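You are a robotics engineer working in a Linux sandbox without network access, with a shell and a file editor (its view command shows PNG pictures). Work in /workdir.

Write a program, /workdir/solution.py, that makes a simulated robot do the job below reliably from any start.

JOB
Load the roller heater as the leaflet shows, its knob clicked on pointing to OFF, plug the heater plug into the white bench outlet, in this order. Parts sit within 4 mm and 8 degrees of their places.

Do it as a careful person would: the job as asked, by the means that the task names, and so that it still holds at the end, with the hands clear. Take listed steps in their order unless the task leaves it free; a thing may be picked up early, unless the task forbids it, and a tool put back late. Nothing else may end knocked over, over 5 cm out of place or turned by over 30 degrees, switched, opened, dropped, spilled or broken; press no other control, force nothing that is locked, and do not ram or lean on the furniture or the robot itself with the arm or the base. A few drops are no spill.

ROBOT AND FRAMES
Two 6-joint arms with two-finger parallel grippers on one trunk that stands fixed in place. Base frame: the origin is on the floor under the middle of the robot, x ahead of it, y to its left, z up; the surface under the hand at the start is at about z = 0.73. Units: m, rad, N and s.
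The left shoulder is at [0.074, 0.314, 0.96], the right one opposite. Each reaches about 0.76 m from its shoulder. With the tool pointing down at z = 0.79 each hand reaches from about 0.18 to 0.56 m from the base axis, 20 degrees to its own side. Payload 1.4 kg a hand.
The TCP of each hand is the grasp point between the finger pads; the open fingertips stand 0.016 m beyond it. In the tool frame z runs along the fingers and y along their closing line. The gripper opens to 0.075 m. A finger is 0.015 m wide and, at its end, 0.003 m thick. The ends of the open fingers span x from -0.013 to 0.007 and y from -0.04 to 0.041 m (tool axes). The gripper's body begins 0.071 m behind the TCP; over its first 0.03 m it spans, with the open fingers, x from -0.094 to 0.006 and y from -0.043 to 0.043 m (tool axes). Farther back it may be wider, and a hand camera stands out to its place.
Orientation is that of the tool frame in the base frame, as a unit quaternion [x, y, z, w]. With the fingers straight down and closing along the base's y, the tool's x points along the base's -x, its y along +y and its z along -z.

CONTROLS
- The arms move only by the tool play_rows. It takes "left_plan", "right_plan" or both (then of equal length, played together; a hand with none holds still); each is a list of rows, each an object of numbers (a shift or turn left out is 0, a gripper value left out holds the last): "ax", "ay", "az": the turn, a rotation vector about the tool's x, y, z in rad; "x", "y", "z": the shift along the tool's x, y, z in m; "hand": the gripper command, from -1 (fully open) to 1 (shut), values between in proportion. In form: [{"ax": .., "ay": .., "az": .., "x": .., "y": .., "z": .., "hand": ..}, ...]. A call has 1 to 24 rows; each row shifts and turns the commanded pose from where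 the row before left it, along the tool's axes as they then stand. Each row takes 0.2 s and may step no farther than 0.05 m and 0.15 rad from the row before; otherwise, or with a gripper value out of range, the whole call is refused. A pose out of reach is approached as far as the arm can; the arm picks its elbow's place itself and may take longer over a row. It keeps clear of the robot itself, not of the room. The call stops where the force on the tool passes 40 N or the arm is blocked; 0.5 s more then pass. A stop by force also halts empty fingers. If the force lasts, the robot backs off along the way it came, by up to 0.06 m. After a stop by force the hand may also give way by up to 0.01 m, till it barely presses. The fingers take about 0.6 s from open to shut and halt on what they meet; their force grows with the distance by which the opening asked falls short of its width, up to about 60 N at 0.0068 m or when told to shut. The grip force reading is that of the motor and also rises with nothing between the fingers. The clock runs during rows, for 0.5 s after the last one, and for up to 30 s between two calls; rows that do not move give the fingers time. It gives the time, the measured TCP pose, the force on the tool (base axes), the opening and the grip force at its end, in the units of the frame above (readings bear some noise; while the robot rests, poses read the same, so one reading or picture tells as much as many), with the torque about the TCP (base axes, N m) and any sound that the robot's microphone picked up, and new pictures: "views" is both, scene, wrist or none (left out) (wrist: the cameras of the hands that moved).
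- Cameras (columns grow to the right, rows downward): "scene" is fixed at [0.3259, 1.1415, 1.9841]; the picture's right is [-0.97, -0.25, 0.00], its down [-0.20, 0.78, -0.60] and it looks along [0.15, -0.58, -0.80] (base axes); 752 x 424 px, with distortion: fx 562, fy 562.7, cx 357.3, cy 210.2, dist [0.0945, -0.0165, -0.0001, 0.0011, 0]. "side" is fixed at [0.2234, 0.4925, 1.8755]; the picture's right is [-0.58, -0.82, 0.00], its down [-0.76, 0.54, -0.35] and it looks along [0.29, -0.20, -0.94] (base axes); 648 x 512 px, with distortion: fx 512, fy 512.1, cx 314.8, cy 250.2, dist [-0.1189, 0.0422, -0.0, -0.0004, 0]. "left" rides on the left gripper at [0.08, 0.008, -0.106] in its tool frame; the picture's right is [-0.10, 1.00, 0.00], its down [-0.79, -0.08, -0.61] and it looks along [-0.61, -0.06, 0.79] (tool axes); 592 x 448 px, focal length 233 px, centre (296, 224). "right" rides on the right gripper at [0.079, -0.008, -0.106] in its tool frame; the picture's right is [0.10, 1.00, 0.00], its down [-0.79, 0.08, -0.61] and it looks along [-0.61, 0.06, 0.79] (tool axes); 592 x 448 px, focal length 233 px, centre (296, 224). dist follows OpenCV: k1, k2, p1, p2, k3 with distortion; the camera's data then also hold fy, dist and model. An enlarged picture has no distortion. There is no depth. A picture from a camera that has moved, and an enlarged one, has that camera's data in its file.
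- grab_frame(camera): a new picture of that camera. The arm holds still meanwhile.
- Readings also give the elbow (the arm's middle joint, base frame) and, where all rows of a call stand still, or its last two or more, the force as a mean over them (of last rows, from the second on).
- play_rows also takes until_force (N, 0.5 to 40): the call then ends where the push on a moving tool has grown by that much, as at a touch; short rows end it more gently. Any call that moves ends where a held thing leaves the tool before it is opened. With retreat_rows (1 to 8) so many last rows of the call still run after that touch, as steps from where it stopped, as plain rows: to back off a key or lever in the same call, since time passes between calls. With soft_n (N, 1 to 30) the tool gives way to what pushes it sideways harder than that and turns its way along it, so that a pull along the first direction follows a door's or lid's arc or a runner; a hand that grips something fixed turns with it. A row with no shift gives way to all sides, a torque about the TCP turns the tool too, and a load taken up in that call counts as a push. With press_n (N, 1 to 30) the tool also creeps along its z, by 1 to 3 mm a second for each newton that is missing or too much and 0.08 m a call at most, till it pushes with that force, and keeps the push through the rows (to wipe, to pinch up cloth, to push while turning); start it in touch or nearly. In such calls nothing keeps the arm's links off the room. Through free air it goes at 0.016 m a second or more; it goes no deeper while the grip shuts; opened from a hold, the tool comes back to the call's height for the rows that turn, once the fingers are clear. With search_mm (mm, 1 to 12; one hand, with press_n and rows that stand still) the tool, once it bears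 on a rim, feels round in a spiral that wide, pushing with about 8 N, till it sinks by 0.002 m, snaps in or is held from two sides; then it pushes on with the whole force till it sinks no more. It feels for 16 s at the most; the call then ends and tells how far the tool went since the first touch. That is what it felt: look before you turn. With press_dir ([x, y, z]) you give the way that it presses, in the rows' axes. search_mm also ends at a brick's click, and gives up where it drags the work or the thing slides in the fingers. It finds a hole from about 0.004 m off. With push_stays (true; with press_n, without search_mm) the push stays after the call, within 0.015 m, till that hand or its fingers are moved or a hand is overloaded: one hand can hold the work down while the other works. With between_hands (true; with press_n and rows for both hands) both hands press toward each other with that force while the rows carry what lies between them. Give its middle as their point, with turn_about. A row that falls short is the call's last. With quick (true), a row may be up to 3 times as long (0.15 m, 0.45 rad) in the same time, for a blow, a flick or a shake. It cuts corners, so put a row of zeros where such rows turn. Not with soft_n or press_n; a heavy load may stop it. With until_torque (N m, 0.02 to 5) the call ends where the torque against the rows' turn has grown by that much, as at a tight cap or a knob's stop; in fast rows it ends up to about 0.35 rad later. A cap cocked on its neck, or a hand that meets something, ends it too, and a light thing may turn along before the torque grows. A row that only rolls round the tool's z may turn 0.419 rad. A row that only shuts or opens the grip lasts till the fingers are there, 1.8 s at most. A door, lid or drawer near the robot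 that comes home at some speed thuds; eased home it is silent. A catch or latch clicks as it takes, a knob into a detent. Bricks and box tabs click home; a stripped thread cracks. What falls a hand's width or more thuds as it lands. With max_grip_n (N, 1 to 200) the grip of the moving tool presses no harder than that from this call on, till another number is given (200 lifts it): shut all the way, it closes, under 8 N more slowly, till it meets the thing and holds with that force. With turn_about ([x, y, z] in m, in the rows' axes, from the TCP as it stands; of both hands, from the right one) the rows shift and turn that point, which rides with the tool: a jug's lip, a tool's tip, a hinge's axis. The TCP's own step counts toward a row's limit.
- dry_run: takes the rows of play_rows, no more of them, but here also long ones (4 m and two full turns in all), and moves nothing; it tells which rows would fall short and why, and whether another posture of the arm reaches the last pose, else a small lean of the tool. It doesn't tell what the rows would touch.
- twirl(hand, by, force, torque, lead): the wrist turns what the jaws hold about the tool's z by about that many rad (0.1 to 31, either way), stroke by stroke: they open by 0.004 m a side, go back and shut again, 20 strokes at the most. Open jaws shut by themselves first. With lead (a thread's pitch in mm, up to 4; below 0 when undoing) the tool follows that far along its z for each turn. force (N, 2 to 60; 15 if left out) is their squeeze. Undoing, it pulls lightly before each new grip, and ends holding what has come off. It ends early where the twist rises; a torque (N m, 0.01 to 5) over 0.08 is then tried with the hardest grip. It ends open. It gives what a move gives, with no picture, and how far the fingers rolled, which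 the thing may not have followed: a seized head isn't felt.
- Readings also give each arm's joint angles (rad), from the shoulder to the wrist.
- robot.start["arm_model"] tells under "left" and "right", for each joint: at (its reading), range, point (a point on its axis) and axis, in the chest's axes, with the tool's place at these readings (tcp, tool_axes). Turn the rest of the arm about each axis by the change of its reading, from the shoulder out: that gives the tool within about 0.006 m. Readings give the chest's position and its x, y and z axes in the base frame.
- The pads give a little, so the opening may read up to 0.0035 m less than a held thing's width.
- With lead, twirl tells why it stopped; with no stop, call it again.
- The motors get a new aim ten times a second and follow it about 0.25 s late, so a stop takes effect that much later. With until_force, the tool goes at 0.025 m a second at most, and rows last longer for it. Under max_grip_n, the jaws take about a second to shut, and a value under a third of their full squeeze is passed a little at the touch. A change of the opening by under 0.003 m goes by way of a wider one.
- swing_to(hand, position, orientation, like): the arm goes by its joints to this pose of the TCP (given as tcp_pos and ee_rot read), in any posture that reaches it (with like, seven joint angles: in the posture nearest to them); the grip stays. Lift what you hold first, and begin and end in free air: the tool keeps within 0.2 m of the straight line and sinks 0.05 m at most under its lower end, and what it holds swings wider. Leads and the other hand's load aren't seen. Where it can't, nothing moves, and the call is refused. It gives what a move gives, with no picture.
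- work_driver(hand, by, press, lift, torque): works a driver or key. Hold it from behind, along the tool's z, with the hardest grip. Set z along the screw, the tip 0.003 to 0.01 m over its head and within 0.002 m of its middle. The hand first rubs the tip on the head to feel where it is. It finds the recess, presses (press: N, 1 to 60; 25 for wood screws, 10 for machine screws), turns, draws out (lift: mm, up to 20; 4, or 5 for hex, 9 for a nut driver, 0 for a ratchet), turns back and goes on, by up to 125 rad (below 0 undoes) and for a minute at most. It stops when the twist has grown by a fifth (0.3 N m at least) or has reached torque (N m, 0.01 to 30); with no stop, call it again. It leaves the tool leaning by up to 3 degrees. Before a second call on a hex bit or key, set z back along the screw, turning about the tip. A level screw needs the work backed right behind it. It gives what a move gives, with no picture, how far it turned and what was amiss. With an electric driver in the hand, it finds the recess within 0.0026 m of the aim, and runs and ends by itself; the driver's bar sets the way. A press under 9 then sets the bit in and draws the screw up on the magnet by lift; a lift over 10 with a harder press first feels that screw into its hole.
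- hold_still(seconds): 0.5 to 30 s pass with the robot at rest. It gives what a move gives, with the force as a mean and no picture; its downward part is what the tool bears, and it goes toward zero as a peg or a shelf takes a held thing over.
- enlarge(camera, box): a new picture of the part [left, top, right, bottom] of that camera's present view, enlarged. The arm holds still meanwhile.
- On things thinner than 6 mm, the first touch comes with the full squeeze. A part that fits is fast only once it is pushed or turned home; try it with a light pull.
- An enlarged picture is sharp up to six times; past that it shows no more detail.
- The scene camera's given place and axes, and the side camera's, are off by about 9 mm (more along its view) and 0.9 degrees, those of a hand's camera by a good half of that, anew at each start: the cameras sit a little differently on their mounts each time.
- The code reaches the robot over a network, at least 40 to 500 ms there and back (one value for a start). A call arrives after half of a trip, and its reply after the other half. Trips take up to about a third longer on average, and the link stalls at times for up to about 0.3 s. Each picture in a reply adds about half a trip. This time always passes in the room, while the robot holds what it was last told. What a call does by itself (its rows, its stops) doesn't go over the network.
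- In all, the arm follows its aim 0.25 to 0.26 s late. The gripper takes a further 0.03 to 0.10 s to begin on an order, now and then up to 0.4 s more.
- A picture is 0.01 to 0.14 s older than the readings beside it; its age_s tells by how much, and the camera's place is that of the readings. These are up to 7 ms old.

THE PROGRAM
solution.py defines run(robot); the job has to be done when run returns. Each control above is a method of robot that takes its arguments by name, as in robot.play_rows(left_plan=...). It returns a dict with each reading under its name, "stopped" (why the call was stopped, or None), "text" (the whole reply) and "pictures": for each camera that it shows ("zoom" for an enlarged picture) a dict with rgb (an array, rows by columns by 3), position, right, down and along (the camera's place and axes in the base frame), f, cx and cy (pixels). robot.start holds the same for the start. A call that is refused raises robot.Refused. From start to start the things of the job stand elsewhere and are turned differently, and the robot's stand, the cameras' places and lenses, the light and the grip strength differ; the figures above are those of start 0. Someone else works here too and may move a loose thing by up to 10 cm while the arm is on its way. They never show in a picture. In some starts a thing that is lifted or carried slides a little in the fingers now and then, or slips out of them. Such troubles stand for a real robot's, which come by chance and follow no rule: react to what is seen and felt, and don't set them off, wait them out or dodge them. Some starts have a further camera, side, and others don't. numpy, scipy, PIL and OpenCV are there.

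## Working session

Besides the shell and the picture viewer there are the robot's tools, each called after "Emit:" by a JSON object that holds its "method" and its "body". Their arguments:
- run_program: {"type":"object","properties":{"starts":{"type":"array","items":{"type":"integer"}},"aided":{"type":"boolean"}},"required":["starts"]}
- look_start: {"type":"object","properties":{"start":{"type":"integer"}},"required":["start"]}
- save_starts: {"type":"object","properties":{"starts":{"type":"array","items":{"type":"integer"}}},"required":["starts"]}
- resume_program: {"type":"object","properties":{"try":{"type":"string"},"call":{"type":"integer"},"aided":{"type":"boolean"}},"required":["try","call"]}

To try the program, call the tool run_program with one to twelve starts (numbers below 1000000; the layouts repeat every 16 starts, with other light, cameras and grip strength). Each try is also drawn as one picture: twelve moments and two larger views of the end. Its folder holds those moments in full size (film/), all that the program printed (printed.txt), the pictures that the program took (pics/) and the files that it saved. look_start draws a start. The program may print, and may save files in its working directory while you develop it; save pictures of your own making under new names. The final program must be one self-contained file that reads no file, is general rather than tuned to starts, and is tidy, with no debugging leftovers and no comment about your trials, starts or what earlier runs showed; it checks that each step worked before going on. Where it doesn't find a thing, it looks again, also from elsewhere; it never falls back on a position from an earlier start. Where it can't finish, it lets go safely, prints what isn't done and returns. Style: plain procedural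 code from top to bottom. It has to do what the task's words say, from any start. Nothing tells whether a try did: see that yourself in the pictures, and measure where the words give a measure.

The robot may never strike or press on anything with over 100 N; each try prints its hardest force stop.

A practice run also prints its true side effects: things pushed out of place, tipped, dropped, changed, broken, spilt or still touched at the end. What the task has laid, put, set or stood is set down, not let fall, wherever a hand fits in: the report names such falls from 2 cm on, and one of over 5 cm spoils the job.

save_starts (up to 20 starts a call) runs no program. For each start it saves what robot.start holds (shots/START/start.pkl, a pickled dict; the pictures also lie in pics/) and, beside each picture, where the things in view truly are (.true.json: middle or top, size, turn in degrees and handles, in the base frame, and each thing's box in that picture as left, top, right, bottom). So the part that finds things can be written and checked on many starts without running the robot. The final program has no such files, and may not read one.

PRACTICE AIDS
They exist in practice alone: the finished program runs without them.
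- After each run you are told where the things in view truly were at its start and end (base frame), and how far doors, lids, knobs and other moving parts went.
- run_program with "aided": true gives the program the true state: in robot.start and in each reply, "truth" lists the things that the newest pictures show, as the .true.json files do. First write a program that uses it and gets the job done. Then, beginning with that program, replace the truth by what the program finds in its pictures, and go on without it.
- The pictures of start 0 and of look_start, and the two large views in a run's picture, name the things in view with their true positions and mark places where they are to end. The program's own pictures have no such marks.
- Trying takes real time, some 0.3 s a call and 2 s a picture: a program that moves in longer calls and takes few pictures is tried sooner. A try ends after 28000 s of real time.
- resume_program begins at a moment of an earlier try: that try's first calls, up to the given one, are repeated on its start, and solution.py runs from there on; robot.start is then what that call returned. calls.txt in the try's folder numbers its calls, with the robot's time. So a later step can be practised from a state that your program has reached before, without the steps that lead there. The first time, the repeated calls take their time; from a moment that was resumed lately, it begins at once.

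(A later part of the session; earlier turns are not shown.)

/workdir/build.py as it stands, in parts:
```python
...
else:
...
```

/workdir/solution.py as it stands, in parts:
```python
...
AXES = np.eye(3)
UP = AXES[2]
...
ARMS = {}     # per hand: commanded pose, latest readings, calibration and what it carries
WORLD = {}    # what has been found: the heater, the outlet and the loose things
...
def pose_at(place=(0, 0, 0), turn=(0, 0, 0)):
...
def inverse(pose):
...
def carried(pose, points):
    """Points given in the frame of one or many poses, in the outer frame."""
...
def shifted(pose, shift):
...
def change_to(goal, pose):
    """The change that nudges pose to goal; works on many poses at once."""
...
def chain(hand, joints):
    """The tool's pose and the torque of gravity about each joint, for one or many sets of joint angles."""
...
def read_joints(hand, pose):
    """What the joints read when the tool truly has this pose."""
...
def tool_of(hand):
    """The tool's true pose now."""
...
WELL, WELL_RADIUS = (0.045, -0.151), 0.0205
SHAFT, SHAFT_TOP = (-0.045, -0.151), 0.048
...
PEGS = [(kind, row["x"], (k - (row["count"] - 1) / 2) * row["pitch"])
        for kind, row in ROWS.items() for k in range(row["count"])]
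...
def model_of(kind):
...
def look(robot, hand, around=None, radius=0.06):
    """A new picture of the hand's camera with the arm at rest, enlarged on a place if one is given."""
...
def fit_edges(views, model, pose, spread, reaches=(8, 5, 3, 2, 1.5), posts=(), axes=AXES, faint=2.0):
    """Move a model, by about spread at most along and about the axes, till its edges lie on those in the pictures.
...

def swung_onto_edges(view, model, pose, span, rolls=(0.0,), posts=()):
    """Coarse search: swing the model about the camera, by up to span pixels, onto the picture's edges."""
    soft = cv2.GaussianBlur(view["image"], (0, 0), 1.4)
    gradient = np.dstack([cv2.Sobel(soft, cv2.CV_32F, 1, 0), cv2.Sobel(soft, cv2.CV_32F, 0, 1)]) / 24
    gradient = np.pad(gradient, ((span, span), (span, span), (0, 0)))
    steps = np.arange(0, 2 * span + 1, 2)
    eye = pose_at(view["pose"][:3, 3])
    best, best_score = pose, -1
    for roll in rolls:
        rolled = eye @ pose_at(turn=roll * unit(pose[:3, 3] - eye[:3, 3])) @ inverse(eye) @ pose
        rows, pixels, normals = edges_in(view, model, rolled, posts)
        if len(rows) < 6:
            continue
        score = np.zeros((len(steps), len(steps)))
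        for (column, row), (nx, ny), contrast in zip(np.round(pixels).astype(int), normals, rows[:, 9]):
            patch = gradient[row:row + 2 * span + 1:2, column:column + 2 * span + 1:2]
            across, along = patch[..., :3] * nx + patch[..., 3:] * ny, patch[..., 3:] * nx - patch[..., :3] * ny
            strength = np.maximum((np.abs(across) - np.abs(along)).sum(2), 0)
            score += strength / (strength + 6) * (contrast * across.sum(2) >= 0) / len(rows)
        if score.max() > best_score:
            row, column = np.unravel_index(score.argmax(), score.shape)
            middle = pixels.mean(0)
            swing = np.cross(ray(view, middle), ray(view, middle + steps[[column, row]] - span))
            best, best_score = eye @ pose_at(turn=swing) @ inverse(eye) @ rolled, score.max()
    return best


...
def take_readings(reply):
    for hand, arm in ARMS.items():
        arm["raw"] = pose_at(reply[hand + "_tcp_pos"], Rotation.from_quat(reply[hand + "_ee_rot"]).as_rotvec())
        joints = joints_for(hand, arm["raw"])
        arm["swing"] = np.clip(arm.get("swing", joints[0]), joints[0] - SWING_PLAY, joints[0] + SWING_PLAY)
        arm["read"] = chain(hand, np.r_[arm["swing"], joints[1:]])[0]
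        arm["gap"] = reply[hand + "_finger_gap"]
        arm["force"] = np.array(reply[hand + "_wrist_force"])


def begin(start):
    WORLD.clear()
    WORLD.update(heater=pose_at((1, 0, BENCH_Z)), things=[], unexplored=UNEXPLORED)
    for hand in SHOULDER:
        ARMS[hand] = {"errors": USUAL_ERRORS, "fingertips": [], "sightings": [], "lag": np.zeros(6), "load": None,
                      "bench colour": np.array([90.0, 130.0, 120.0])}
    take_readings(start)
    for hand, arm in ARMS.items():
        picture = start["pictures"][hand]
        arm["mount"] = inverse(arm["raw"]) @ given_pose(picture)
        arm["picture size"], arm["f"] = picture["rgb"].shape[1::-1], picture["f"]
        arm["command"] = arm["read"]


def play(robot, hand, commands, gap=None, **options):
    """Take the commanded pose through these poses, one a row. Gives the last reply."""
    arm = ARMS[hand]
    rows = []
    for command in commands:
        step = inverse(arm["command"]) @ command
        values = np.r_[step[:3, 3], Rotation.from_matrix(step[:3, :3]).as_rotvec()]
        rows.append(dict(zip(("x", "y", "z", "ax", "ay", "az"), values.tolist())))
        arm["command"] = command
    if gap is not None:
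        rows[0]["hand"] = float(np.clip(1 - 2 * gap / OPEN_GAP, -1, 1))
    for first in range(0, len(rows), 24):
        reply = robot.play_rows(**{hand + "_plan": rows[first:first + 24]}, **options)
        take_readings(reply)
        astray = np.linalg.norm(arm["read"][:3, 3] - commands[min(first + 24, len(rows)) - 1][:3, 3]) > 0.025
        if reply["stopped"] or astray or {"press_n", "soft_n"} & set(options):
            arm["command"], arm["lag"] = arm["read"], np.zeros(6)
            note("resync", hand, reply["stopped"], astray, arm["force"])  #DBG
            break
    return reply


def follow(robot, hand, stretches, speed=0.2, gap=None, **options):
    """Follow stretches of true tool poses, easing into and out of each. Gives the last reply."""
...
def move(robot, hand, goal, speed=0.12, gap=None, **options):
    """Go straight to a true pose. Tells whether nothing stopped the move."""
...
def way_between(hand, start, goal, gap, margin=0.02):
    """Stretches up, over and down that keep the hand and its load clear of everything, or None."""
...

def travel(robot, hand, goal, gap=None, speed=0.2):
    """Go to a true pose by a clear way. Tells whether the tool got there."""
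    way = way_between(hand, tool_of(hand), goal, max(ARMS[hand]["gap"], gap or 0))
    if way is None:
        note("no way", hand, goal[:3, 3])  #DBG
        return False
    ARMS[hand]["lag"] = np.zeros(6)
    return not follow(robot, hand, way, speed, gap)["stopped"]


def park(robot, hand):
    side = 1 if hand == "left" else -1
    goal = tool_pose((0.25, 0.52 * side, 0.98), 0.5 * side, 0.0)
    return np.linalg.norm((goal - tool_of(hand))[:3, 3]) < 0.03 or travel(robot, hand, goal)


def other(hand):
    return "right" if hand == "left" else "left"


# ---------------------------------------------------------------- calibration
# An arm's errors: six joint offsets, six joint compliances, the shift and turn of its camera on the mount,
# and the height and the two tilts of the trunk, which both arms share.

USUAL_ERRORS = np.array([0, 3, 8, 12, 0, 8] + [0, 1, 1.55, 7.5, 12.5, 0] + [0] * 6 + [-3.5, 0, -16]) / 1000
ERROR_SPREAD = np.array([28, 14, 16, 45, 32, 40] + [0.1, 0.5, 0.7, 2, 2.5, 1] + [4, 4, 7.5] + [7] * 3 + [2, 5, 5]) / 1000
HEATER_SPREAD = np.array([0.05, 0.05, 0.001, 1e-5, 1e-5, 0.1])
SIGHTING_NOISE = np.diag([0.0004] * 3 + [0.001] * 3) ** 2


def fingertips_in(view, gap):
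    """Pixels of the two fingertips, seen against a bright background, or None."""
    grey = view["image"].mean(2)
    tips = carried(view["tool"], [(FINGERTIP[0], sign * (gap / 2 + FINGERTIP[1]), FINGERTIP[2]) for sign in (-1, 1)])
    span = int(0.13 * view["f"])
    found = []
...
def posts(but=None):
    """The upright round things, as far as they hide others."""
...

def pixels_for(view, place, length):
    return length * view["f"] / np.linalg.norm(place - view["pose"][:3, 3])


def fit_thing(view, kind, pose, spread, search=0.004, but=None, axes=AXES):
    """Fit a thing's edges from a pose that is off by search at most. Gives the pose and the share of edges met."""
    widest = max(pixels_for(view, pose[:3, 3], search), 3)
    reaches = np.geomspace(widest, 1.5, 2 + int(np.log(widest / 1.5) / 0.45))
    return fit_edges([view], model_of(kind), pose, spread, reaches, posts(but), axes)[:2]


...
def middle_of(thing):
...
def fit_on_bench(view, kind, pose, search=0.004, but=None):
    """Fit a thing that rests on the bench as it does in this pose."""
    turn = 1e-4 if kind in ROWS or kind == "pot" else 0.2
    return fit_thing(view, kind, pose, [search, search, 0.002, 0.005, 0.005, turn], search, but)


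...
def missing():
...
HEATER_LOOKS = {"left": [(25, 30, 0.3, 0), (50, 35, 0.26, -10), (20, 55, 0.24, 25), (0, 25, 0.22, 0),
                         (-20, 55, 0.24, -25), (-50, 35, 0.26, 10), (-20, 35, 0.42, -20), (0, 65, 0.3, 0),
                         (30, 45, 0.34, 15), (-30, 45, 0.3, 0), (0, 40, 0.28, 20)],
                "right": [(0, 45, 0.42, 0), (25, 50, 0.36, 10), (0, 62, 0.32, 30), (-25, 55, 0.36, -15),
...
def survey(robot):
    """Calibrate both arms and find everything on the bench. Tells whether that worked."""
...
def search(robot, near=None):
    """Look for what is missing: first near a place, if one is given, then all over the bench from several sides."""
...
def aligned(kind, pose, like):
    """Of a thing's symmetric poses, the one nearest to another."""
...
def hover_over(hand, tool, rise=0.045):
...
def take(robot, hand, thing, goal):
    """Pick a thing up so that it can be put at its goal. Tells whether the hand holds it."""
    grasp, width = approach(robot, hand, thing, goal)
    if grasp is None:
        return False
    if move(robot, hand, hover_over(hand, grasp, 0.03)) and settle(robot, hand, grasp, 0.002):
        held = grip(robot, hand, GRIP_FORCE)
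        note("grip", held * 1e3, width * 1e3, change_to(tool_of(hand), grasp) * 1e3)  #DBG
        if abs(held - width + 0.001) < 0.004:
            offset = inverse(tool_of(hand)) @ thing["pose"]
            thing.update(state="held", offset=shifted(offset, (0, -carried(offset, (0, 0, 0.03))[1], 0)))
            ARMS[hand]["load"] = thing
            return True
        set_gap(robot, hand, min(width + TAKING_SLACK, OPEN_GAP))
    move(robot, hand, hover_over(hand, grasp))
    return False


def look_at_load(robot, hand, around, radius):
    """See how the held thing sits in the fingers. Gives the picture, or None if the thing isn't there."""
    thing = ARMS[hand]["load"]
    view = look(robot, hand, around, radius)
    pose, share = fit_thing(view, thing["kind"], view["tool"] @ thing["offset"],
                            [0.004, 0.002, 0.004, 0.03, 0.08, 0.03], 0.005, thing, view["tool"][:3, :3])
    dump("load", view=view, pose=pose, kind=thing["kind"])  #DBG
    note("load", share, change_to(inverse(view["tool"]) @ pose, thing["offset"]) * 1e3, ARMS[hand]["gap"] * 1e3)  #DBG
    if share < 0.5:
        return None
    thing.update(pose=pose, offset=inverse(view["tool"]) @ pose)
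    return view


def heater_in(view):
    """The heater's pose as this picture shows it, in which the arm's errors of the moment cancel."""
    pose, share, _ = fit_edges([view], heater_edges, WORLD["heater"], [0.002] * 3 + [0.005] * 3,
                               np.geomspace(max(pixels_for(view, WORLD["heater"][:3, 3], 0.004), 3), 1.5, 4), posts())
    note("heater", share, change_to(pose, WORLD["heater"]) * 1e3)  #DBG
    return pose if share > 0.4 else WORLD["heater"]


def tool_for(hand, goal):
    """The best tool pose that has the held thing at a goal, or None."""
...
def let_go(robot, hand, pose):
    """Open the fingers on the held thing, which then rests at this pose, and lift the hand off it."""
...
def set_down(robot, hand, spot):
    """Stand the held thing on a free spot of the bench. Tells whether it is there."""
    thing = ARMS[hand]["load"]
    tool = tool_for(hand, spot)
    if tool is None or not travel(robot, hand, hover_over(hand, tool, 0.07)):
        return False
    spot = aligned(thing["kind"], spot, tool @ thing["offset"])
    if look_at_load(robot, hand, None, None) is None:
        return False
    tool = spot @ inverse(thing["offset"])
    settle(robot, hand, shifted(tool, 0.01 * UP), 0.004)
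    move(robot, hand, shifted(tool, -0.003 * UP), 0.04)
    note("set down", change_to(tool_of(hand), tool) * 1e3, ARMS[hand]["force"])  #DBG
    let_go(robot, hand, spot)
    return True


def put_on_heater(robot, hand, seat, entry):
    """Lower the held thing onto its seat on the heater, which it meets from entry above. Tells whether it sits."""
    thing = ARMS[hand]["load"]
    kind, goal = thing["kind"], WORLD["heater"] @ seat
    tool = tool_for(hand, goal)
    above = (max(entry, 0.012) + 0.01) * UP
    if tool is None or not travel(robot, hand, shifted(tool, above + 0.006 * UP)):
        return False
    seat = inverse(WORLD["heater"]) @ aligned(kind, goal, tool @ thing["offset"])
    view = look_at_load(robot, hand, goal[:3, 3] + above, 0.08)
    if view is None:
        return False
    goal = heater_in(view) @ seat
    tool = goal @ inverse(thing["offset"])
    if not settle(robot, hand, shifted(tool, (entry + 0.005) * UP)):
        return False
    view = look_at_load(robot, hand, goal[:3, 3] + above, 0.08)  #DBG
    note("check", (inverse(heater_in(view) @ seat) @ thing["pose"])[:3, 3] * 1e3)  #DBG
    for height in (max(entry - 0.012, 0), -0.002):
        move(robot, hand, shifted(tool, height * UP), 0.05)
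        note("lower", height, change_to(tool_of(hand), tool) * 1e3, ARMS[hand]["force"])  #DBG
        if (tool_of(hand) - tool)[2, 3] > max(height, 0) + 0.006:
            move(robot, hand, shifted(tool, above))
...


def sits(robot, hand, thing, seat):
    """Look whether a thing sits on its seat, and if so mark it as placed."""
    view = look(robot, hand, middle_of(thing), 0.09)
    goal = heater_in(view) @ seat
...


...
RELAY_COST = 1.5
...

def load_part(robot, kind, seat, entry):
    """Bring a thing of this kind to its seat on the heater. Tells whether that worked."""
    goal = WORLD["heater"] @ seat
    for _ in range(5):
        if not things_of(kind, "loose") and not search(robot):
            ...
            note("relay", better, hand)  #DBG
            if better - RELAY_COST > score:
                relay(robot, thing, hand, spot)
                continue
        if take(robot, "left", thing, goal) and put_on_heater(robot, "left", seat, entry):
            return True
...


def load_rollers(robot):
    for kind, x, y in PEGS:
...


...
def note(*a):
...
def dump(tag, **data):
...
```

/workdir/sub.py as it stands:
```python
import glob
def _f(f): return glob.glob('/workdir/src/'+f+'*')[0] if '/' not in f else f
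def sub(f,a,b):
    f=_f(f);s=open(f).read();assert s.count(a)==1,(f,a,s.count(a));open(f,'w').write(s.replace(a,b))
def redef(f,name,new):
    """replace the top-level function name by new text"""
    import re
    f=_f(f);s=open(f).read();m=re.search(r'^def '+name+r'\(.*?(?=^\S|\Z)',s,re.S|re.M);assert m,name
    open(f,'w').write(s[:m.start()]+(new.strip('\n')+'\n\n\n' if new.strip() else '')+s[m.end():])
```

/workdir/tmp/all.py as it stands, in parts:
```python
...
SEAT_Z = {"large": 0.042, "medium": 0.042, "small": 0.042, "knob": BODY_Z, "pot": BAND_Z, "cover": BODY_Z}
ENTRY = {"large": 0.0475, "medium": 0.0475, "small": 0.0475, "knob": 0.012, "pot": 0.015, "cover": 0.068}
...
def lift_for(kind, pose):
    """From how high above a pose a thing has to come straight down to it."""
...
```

```bash
cd /workdir; cat > tmp/ed.py <<'EOF'
import sys; sys.path.insert(0,'/workdir')
from sub import *
sub('35','''        arm["gap"] = reply''','''        arm["joints"] = reply[hand + "_joint angles"]
        arm["gap"] = reply''')
sub('35','''            arm["command"], arm["lag"] = arm["read"], np.zeros(6)
''','''            arm.update(command=arm["read"], lag=np.zeros(6), unsure=True)
''')
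sub('35','''        if reply["stopped"] or astray or''','''        if reply["stopped"] or astray or "out of reach" in reply["text"] or''')
sub('35','''"lag": np.zeros(6), "load": None,''','''"lag": np.zeros(6), "load": None,
                      "unsure": False,''')
redef('35','travel','''
def travel(robot, hand, goal, gap=None, speed=0.2):
    """Go to a true pose by a clear way. Tells whether the tool got there."""
    arm = ARMS[hand]
    way = way_between(hand, tool_of(hand), goal, max(arm["gap"], gap or 0))
    if way is None:
        note("no way", hand, goal[:3, 3])  #DBG
        return False
    arm["lag"] = np.zeros(6)
    if follow(robot, hand, way, speed, gap)["stopped"]:
        return False
    if arm["unsure"]:
        renew_command(robot, hand, chain(hand, read_joints(hand, goal))[0])
    return np.linalg.norm((tool_of(hand) - goal)[:3, 3]) < 0.015


def renew_command(robot, hand, command):
    """In free air, set the commanded pose outright, since stops and pressing have moved it by an unknown bit."""
    arm = ARMS[hand]
    note("renew", change_to(arm["read"], command) * 1e3)  #DBG
    try:
        take_readings(robot.swing_to(hand=hand, position=command[:3, 3].tolist(), like=list(arm["joints"]),
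                                     orientation=Rotation.from_matrix(command[:3, :3]).as_quat().tolist()))
    except robot.Refused:
        note("refused")  #DBG
        return
    note("renewed", change_to(arm["read"], command) * 1e3)  #DBG
    arm.update(command=command, unsure=False)


def press_down(robot, hand, force, rows=8, **options):
    """Press straight down with a force, without moving otherwise."""
    return play(robot, hand, [ARMS[hand]["command"]] * rows, press_n=force,
                press_dir=(-tool_of(hand)[2, :3]).tolist(), **options)
''')
redef('35','settle','''
def settle(robot, hand, goal, tolerance=0.0008, tries=3):
    """Come down to rest at a pose in spite of the joints' friction, by coming in anew with a corrected aim."""
    if not move(robot, hand, goal, 0.08):
        return False
    for attempt in range(tries + 1):
        miss = change_to(goal, tool_of(hand))
        note("settle", hand, attempt, miss * 1e3)  #DBG
        if attempt == tries or (np.linalg.norm(miss[:2]) < tolerance and abs(miss[2]) < max(tolerance, 0.003)):
            break
        ARMS[hand]["lag"] = ARMS[hand]["lag"] + miss * [0.9, 0.9, 0.7, 0.7, 0.7, 0.7]
        if follow(robot, hand, [shifted(goal, 0.011 * UP)[None], goal[None]], 0.06)["stopped"]:
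            return False
    return np.linalg.norm(miss[:3]) < 0.006
''')
sub('30','''def swung_onto_edges(''','''def fit_or_seek(view, model, pose, spread, search, posts, axes=AXES, enough=0.75):
    """Fit a model that should be off by search at most; if that goes badly, seek it three times as far off."""
    widest = max(search * view["f"] / np.linalg.norm(pose[:3, 3] - view["pose"][:3, 3]), 3)
    reaches = np.geomspace(widest, 1.5, 2 + int(np.log(widest / 1.5) / 0.45))
    fitted, share, _ = fit_edges([view], model, pose, spread, reaches, posts, axes)
    if share < enough:
        shift = (swung_onto_edges(view, model, pose, 2 * int(1.5 * widest), posts=posts) - pose)[:3, 3]
        second, second_share, _ = fit_edges([view], model, shifted(pose, shift), spread, reaches, posts, axes)
        if second_share > share:
            return second, second_share
    return fitted, share


def swung_onto_edges(''')
redef('42','pixels_for','')
redef('42','fit_thing','''
def fit_thing(view, kind, pose, spread, search=0.004, but=None, axes=AXES, enough=0.75):
    """Fit a thing's edges from a pose that is off by about search. Gives the pose and the share of edges met."""
    return fit_or_seek(view, model_of(kind), pose, spread, search, posts(but), axes, enough)
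''')
sub('44','0.005, 0.005, turn], search, but)','0.005, 0.005, turn], search, but, enough=0)')
redef('60','heater_in','''
def heater_in(view):
    """The heater's pose as this picture shows it, in which the arm's errors of the moment cancel, or None."""
    pose, share = fit_or_seek(view, heater_edges, WORLD["heater"], [0.003] * 3 + [0.005] * 3, 0.004, posts(), enough=0.65)
    note("heater", share, change_to(pose, WORLD["heater"]) * 1e3)  #DBG
    return pose if share > 0.35 else WORLD["heater"]
''')
redef('60','put_on_heater','''
def slide_down(robot, hand, tool, entry):
    """Lower the load to a pose. Tells whether it went in, rather than coming to rest on an edge."""
    for height in (entry - 0.014, -0.001):
        move(robot, hand, shifted(tool, height * UP), 0.05)
        note("lower", height, change_to(tool_of(hand), tool) * 1e3, ARMS[hand]["force"])  #DBG
        if (tool_of(hand) - tool)[2, 3] > height + 0.009:
            return False
    return True


def feel_down(robot, hand, tool, force):
    """Press the load down into a close fit, feeling round for it. Tells whether it went in."""
    press_down(robot, hand, force, 4, search_mm=4)
    note("felt", change_to(tool_of(hand), tool) * 1e3, ARMS[hand]["force"])  #DBG
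    return (tool_of(hand) - tool)[2, 3] < 0.005


def put_on_heater(robot, hand, seat):
    """Lower the held thing onto its seat on the heater. Tells whether it sits there."""
    thing = ARMS[hand]["load"]
    kind, goal = thing["kind"], WORLD["heater"] @ seat
    tool, above = tool_for(hand, goal), lift_for(kind, goal) * UP
    if tool is None:
        return False
    seat = inverse(WORLD["heater"]) @ aligned(kind, goal, tool @ thing["offset"])
    for _ in range(3):
        if not travel(robot, hand, shifted(tool, above)):
            return False
        view = look_at_load(robot, hand, goal[:3, 3] + above, None if kind == "cover" else 0.08)
        if view is None:
            return False
        tool = heater_in(view) @ seat @ inverse(thing["offset"])
        if not settle(robot, hand, shifted(tool, (ENTRY[kind] + 0.005) * UP)):
            continue
        if (feel_down(robot, hand, tool, 15 if kind == "knob" else 6) if kind in ("knob", "pot")
                else slide_down(robot, hand, tool, ENTRY[kind])):
            let_go(robot, hand, WORLD["heater"] @ seat)
            return sits(robot, hand, thing, seat)
    return False
''')
sub('60','''    view = look(robot, hand, around, radius)
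''','''    view = look(robot, hand, around if radius else None, radius)
''')
sub('60','''def look_at_load(robot, hand, around, radius)''','''def look_at_load(robot, hand, around=None, radius=None)''')
sub('60','look_at_load(robot, hand, None, None)','look_at_load(robot, hand)')
sub('60','''    if share < 0.5:
        return None
    thing.update''','''    if share < (0.3 if thing["kind"] == "cover" else 0.5):
        return None
    thing.update''')
sub('60','middle_of(thing), 0.09)','middle_of(thing), 0.3 if thing["kind"] == "cover" else 0.09)')
sub('60','''            offset = inverse(tool_of(hand)) @ thing["pose"]
            thing.update(state="held", offset=shifted(offset, (0, -carried(offset, (0, 0, 0.03))[1], 0)))''','''            offset = inverse(tool_of(hand)) @ thing["pose"]
            aside = carried(offset, inverse(thing["pose"])[:3] @ grasp[:, 3])[1]
            thing.update(state="held", offset=shifted(offset, (0, -aside, 0)), width=held)''')
sub('60','settle(robot, hand, grasp, 0.002)','settle(robot, hand, grasp, 0.001 if width > 0.06 else 0.002)')
sub('60','''    if move(robot, hand, hover_over(hand, grasp, 0.03)) and settle''','''    ready = settle(robot, hand, shifted(grasp, 0.022 * UP), 0.001) if width > 0.06 else move(robot, hand, hover_over(hand, grasp, 0.03))
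    if ready and settle''')
sub('70','def load_part(robot, kind, seat, entry)','def load_part(robot, kind, x, y)')
sub('70','''    goal = WORLD["heater"] @ seat
''','''    seat = pose_at((x, y, SEAT_Z[kind]))
    goal = WORLD["heater"] @ seat
''')
sub('70','if better - RELAY_COST > score:','if better - RELAY_COST > score or kind == "cover" and np.isfinite(better):')
sub('70','"left", seat, entry)','"left", seat)')
redef('70','load_rollers','''
def load_heater(robot):
    for kind, x, y in PEGS + [("knob", *SHAFT), ("pot", *WELL), ("cover", 0, 0)]:
        if not load_part(robot, kind, x, y):
            return False
        dump("state")  #DBG
    return True
''')
sub('45','''(0, 65, 0.3, 0),
''','''(0, 65, 0.3, 0),
''')
EOF
python tmp/ed.py; cat > ex/e4.py <<'EOF'
def experiment(robot):
    begin(robot.start)
    note("survey", survey(robot), missing())
    dump("world")
    note("loaded", load_heater(robot))
EOF
python build.py ex/e4.py; python -m pyflakes solution.py
```

```text
python3.13: No module named pyflakes
```

Emit:
{"method": "run_program", "body": {"starts": [0,2,9,13]}}

```text
start 0: the program ran to its end; ended at 5 s after 1 calls; force stops 0; side effects: none; picture: runs/016_start0/film.png
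truly, at the start (base frame, m): large heated roller middle [0.477, 0.337, 0.761], turned -142.0 degrees; large heated roller middle [0.433, 0.075, 0.761], turned -24.0 degrees; large heated roller middle [0.508, 0.097, 0.761], turned -69.0 degrees; large heated roller middle [0.436, -0.225, 0.761], turned 172.0 degrees; medium heated roller middle [0.479, -0.094, 0.761], turned 158.0 degrees; medium heated roller middle [0.441, 0.292, 0.761], turned 103.0 degrees; medium heated roller middle [0.376, 0.279, 0.761], turned 64.0 degrees; medium heated roller middle [0.454, 0.406, 0.761], turned -67.0 degrees; small heated roller middle [0.417, 0.215, 0.761], turned -25.0 degrees; small heated roller middle [0.397, -0.074, 0.761], turned -104.0 degrees; small heated roller middle [0.34, 0.004, 0.761], turned -75.0 degrees; small heated roller middle [0.335, -0.125, 0.761], turned 124.0 degrees; small heated roller middle [0.365, 0.099, 0.761], turned 174.0 degrees; roller pin pot middle [0.486, 0.692, 0.752], turned 125.0 degrees; clear roller cover middle [0.648, 0.608, 0.779], turned -100.0 degrees; heat knob middle [0.381, 0.443, 0.739], turned 22.0 degrees
truly, at the end (base frame, m): large heated roller middle [0.477, 0.337, 0.761], turned -142.0 degrees; large heated roller middle [0.433, 0.075, 0.761], turned -24.0 degrees; large heated roller middle [0.508, 0.097, 0.761], turned -69.0 degrees; large heated roller middle [0.436, -0.225, 0.761], turned 172.0 degrees; medium heated roller middle [0.479, -0.094, 0.761], turned 158.0 degrees; medium heated roller middle [0.441, 0.292, 0.761], turned 103.0 degrees; medium heated roller middle [0.376, 0.279, 0.761], turned 64.0 degrees; medium heated roller middle [0.454, 0.406, 0.761], turned -67.0 degrees; small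 heated roller middle [0.417, 0.215, 0.761], turned -25.0 degrees; small heated roller middle [0.397, -0.074, 0.761], turned -104.0 degrees; small heated roller middle [0.34, 0.004, 0.761], turned -75.0 degrees; small heated roller middle [0.335, -0.125, 0.761], turned 124.0 degrees; small heated roller middle [0.365, 0.099, 0.761], turned 174.0 degrees; roller pin pot middle [0.486, 0.692, 0.752], turned 125.0 degrees; clear roller cover middle [0.648, 0.608, 0.779], turned -100.0 degrees; heat knob middle [0.381, 0.443, 0.739], turned 22.0 degrees

start 2: the program ran to its end; ended at 1054 s after 526 calls; force stops 0; side effects: none; picture: runs/016_start2/film.png
truly, at the start (base frame, m): large heated roller middle [0.442, -0.094, 0.761], turned -117.0 degrees; large heated roller middle [0.344, 0.052, 0.761], turned -35.0 degrees; large heated roller middle [0.403, 0.113, 0.761], turned 99.0 degrees; large heated roller middle [0.461, -0.193, 0.761], turned -52.0 degrees; medium heated roller middle [0.359, -0.028, 0.761], turned 80.0 degrees; medium heated roller middle [0.507, -0.013, 0.761], turned 134.0 degrees; medium heated roller middle [0.632, -0.248, 0.761], turned 97.0 degrees; medium heated roller middle [0.395, 0.379, 0.761], turned -28.0 degrees; small heated roller middle [0.413, -0.28, 0.761], turned -171.0 degrees; small heated roller middle [0.34, -0.106, 0.761], turned 141.0 degrees; small heated roller middle [0.354, -0.178, 0.761], turned 53.0 degrees; small heated roller middle [0.431, 0.199, 0.761], turned 62.0 degrees; small heated roller middle [0.305, -0.133, 0.761], turned -156.0 degrees; roller pin pot middle [0.483, 0.654, 0.752], turned -117.0 degrees; clear roller cover middle [0.632, 0.551, 0.779], turned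 -104.0 degrees; heat knob middle [0.471, 0.447, 0.739], turned 125.0 degrees
truly, at the end (base frame, m): large heated roller middle [0.649, 0.265, 0.803], turned -87.0 degrees; large heated roller middle [0.639, 0.211, 0.803], turned -20.0 degrees; large heated roller middle [0.629, 0.157, 0.803], turned 123.0 degrees; large heated roller middle [0.658, 0.319, 0.803], turned -22.0 degrees; medium heated roller middle [0.586, 0.221, 0.803], turned 120.0 degrees; medium heated roller middle [0.596, 0.275, 0.803], turned 164.0 degrees; medium heated roller middle [0.605, 0.329, 0.803], turned 157.0 degrees; medium heated roller middle [0.576, 0.166, 0.803], turned -48.0 degrees; small heated roller middle [0.56, 0.341, 0.803], turned -121.0 degrees; small heated roller middle [0.536, 0.214, 0.803], turned -127.0 degrees; small heated roller middle [0.552, 0.299, 0.803], turned 102.0 degrees; small heated roller middle [0.529, 0.172, 0.803], turned 71.0 degrees; small heated roller middle [0.544, 0.257, 0.803], turned -107.0 degrees; roller pin pot middle [0.611, 0.094, 0.779], turned 170.0 degrees; clear roller cover middle [0.632, 0.551, 0.779], turned -104.0 degrees; heat knob middle [0.523, 0.107, 0.775], turned -101.0 degrees

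start 9: the program ran to its end; ended at 303 s after 167 calls; force stops 0; side effects: none; picture: runs/016_start9/film.png
truly, at the start (base frame, m): large heated roller middle [0.385, -0.202, 0.761], turned -176.0 degrees; large heated roller middle [0.407, 0.258, 0.761], turned 107.0 degrees; large heated roller middle [0.39, 0.137, 0.761], turned 101.0 degrees; large heated roller middle [0.552, -0.24, 0.761], turned 48.0 degrees; medium heated roller middle [0.488, -0.107, 0.761], turned -125.0 degrees; medium heated roller middle [0.458, 0.091, 0.761], turned -80.0 degrees; medium heated roller middle [0.367, 0.201, 0.761], turned -149.0 degrees; medium heated roller middle [0.301, 0.158, 0.761], turned -40.0 degrees; small heated roller middle [0.311, 0.003, 0.761], turned -125.0 degrees; small heated roller middle [0.32, -0.118, 0.761], turned 42.0 degrees; small heated roller middle [0.337, 0.065, 0.761], turned -20.0 degrees; small heated roller middle [0.433, 0.034, 0.761], turned 56.0 degrees; small heated roller middle [0.429, -0.149, 0.761], turned -97.0 degrees; roller pin pot middle [0.375, 0.378, 0.752], turned 123.0 degrees; clear roller cover middle [0.597, 0.629, 0.779], turned 48.0 degrees; heat knob middle [0.426, 0.464, 0.739], turned 140.0 degrees
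truly, at the end (base frame, m): large heated roller middle [0.613, 0.301, 0.803], turned -86.0 degrees; large heated roller middle [0.593, 0.192, 0.803], turned 87.0 degrees; large heated roller middle [0.603, 0.247, 0.803], turned 170.0 degrees; large heated roller middle [0.411, 0.047, 0.748], turned -172.0 degrees; medium heated roller middle [0.488, -0.107, 0.761], turned -125.0 degrees; medium heated roller middle [0.458, 0.091, 0.761], turned -80.0 degrees; medium heated roller middle [0.367, 0.201, 0.761], turned -149.0 degrees; medium heated roller middle [0.301, 0.158, 0.761], turned -40.0 degrees; small heated roller middle [0.311, 0.003, 0.761], turned -125.0 degrees; small heated roller middle [0.32, -0.118, 0.761], turned 42.0 degrees; small heated roller middle [0.337, 0.065, 0.761], turned -20.0 degrees; small heated roller middle [0.464, 0.016, 0.741], turned 40.0 degrees; small heated roller middle [0.429, -0.149, 0.761], turned -97.0 degrees; roller pin pot middle [0.375, 0.378, 0.752], turned 123.0 degrees; clear roller cover middle [0.597, 0.629, 0.779], turned 48.0 degrees; heat knob middle [0.426, 0.464, 0.739], turned 140.0 degrees

start 13: the program ran to its end; ended at 877 s after 409 calls; force stops 0; side effects: none; picture: runs/016_start13/film.png
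truly, at the start (base frame, m): large heated roller middle [0.398, -0.228, 0.761], turned 25.0 degrees; large heated roller middle [0.277, 0.124, 0.761], turned 84.0 degrees; large heated roller middle [0.368, 0.398, 0.761], turned 83.0 degrees; large heated roller middle [0.324, -0.054, 0.761], turned 33.0 degrees; medium heated roller middle [0.346, 0.102, 0.761], turned 68.0 degrees; medium heated roller middle [0.351, 0.01, 0.761], turned -66.0 degrees; medium heated roller middle [0.254, -0.023, 0.761], turned 68.0 degrees; medium heated roller middle [0.318, 0.328, 0.761], turned 161.0 degrees; small heated roller middle [0.44, 0.042, 0.761], turned 75.0 degrees; small heated roller middle [0.397, -0.06, 0.761], turned 16.0 degrees; small heated roller middle [0.318, -0.168, 0.761], turned -160.0 degrees; small heated roller middle [0.295, 0.051, 0.761], turned -148.0 degrees; small heated roller middle [0.523, -0.19, 0.761], turned -30.0 degrees; roller pin pot middle [0.391, 0.48, 0.752], turned -175.0 degrees; clear roller cover middle [0.577, 0.608, 0.779], turned -100.0 degrees; heat knob middle [0.407, 0.743, 0.739], turned -56.0 degrees
truly, at the end (base frame, m): large heated roller middle [0.587, 0.39, 0.803], turned 146.0 degrees; large heated roller middle [0.568, 0.282, 0.803], turned -175.0 degrees; large heated roller middle [0.558, 0.227, 0.803], turned 54.0 degrees; large heated roller middle [0.578, 0.336, 0.803], turned 144.0 degrees; medium heated roller middle [0.515, 0.292, 0.803], turned 89.0 degrees; medium heated roller middle [0.525, 0.346, 0.803], turned -24.0 degrees; medium heated roller middle [0.535, 0.4, 0.803], turned 138.0 degrees; medium heated roller middle [0.505, 0.237, 0.803], turned -168.0 degrees; small heated roller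 middle [0.458, 0.243, 0.803], turned 96.0 degrees; small heated roller middle [0.473, 0.327, 0.803], turned 59.0 degrees; small heated roller middle [0.481, 0.37, 0.803], turned -98.0 degrees; small heated roller middle [0.465, 0.285, 0.803], turned -107.0 degrees; small heated roller middle [0.488, 0.412, 0.803], turned 11.0 degrees; roller pin pot middle [0.542, 0.161, 0.774], turned 166.0 degrees; clear roller cover middle [0.524, 0.318, 0.815], turned -100.0 degrees; heat knob middle [0.453, 0.177, 0.775], turned -100.0 degrees
```

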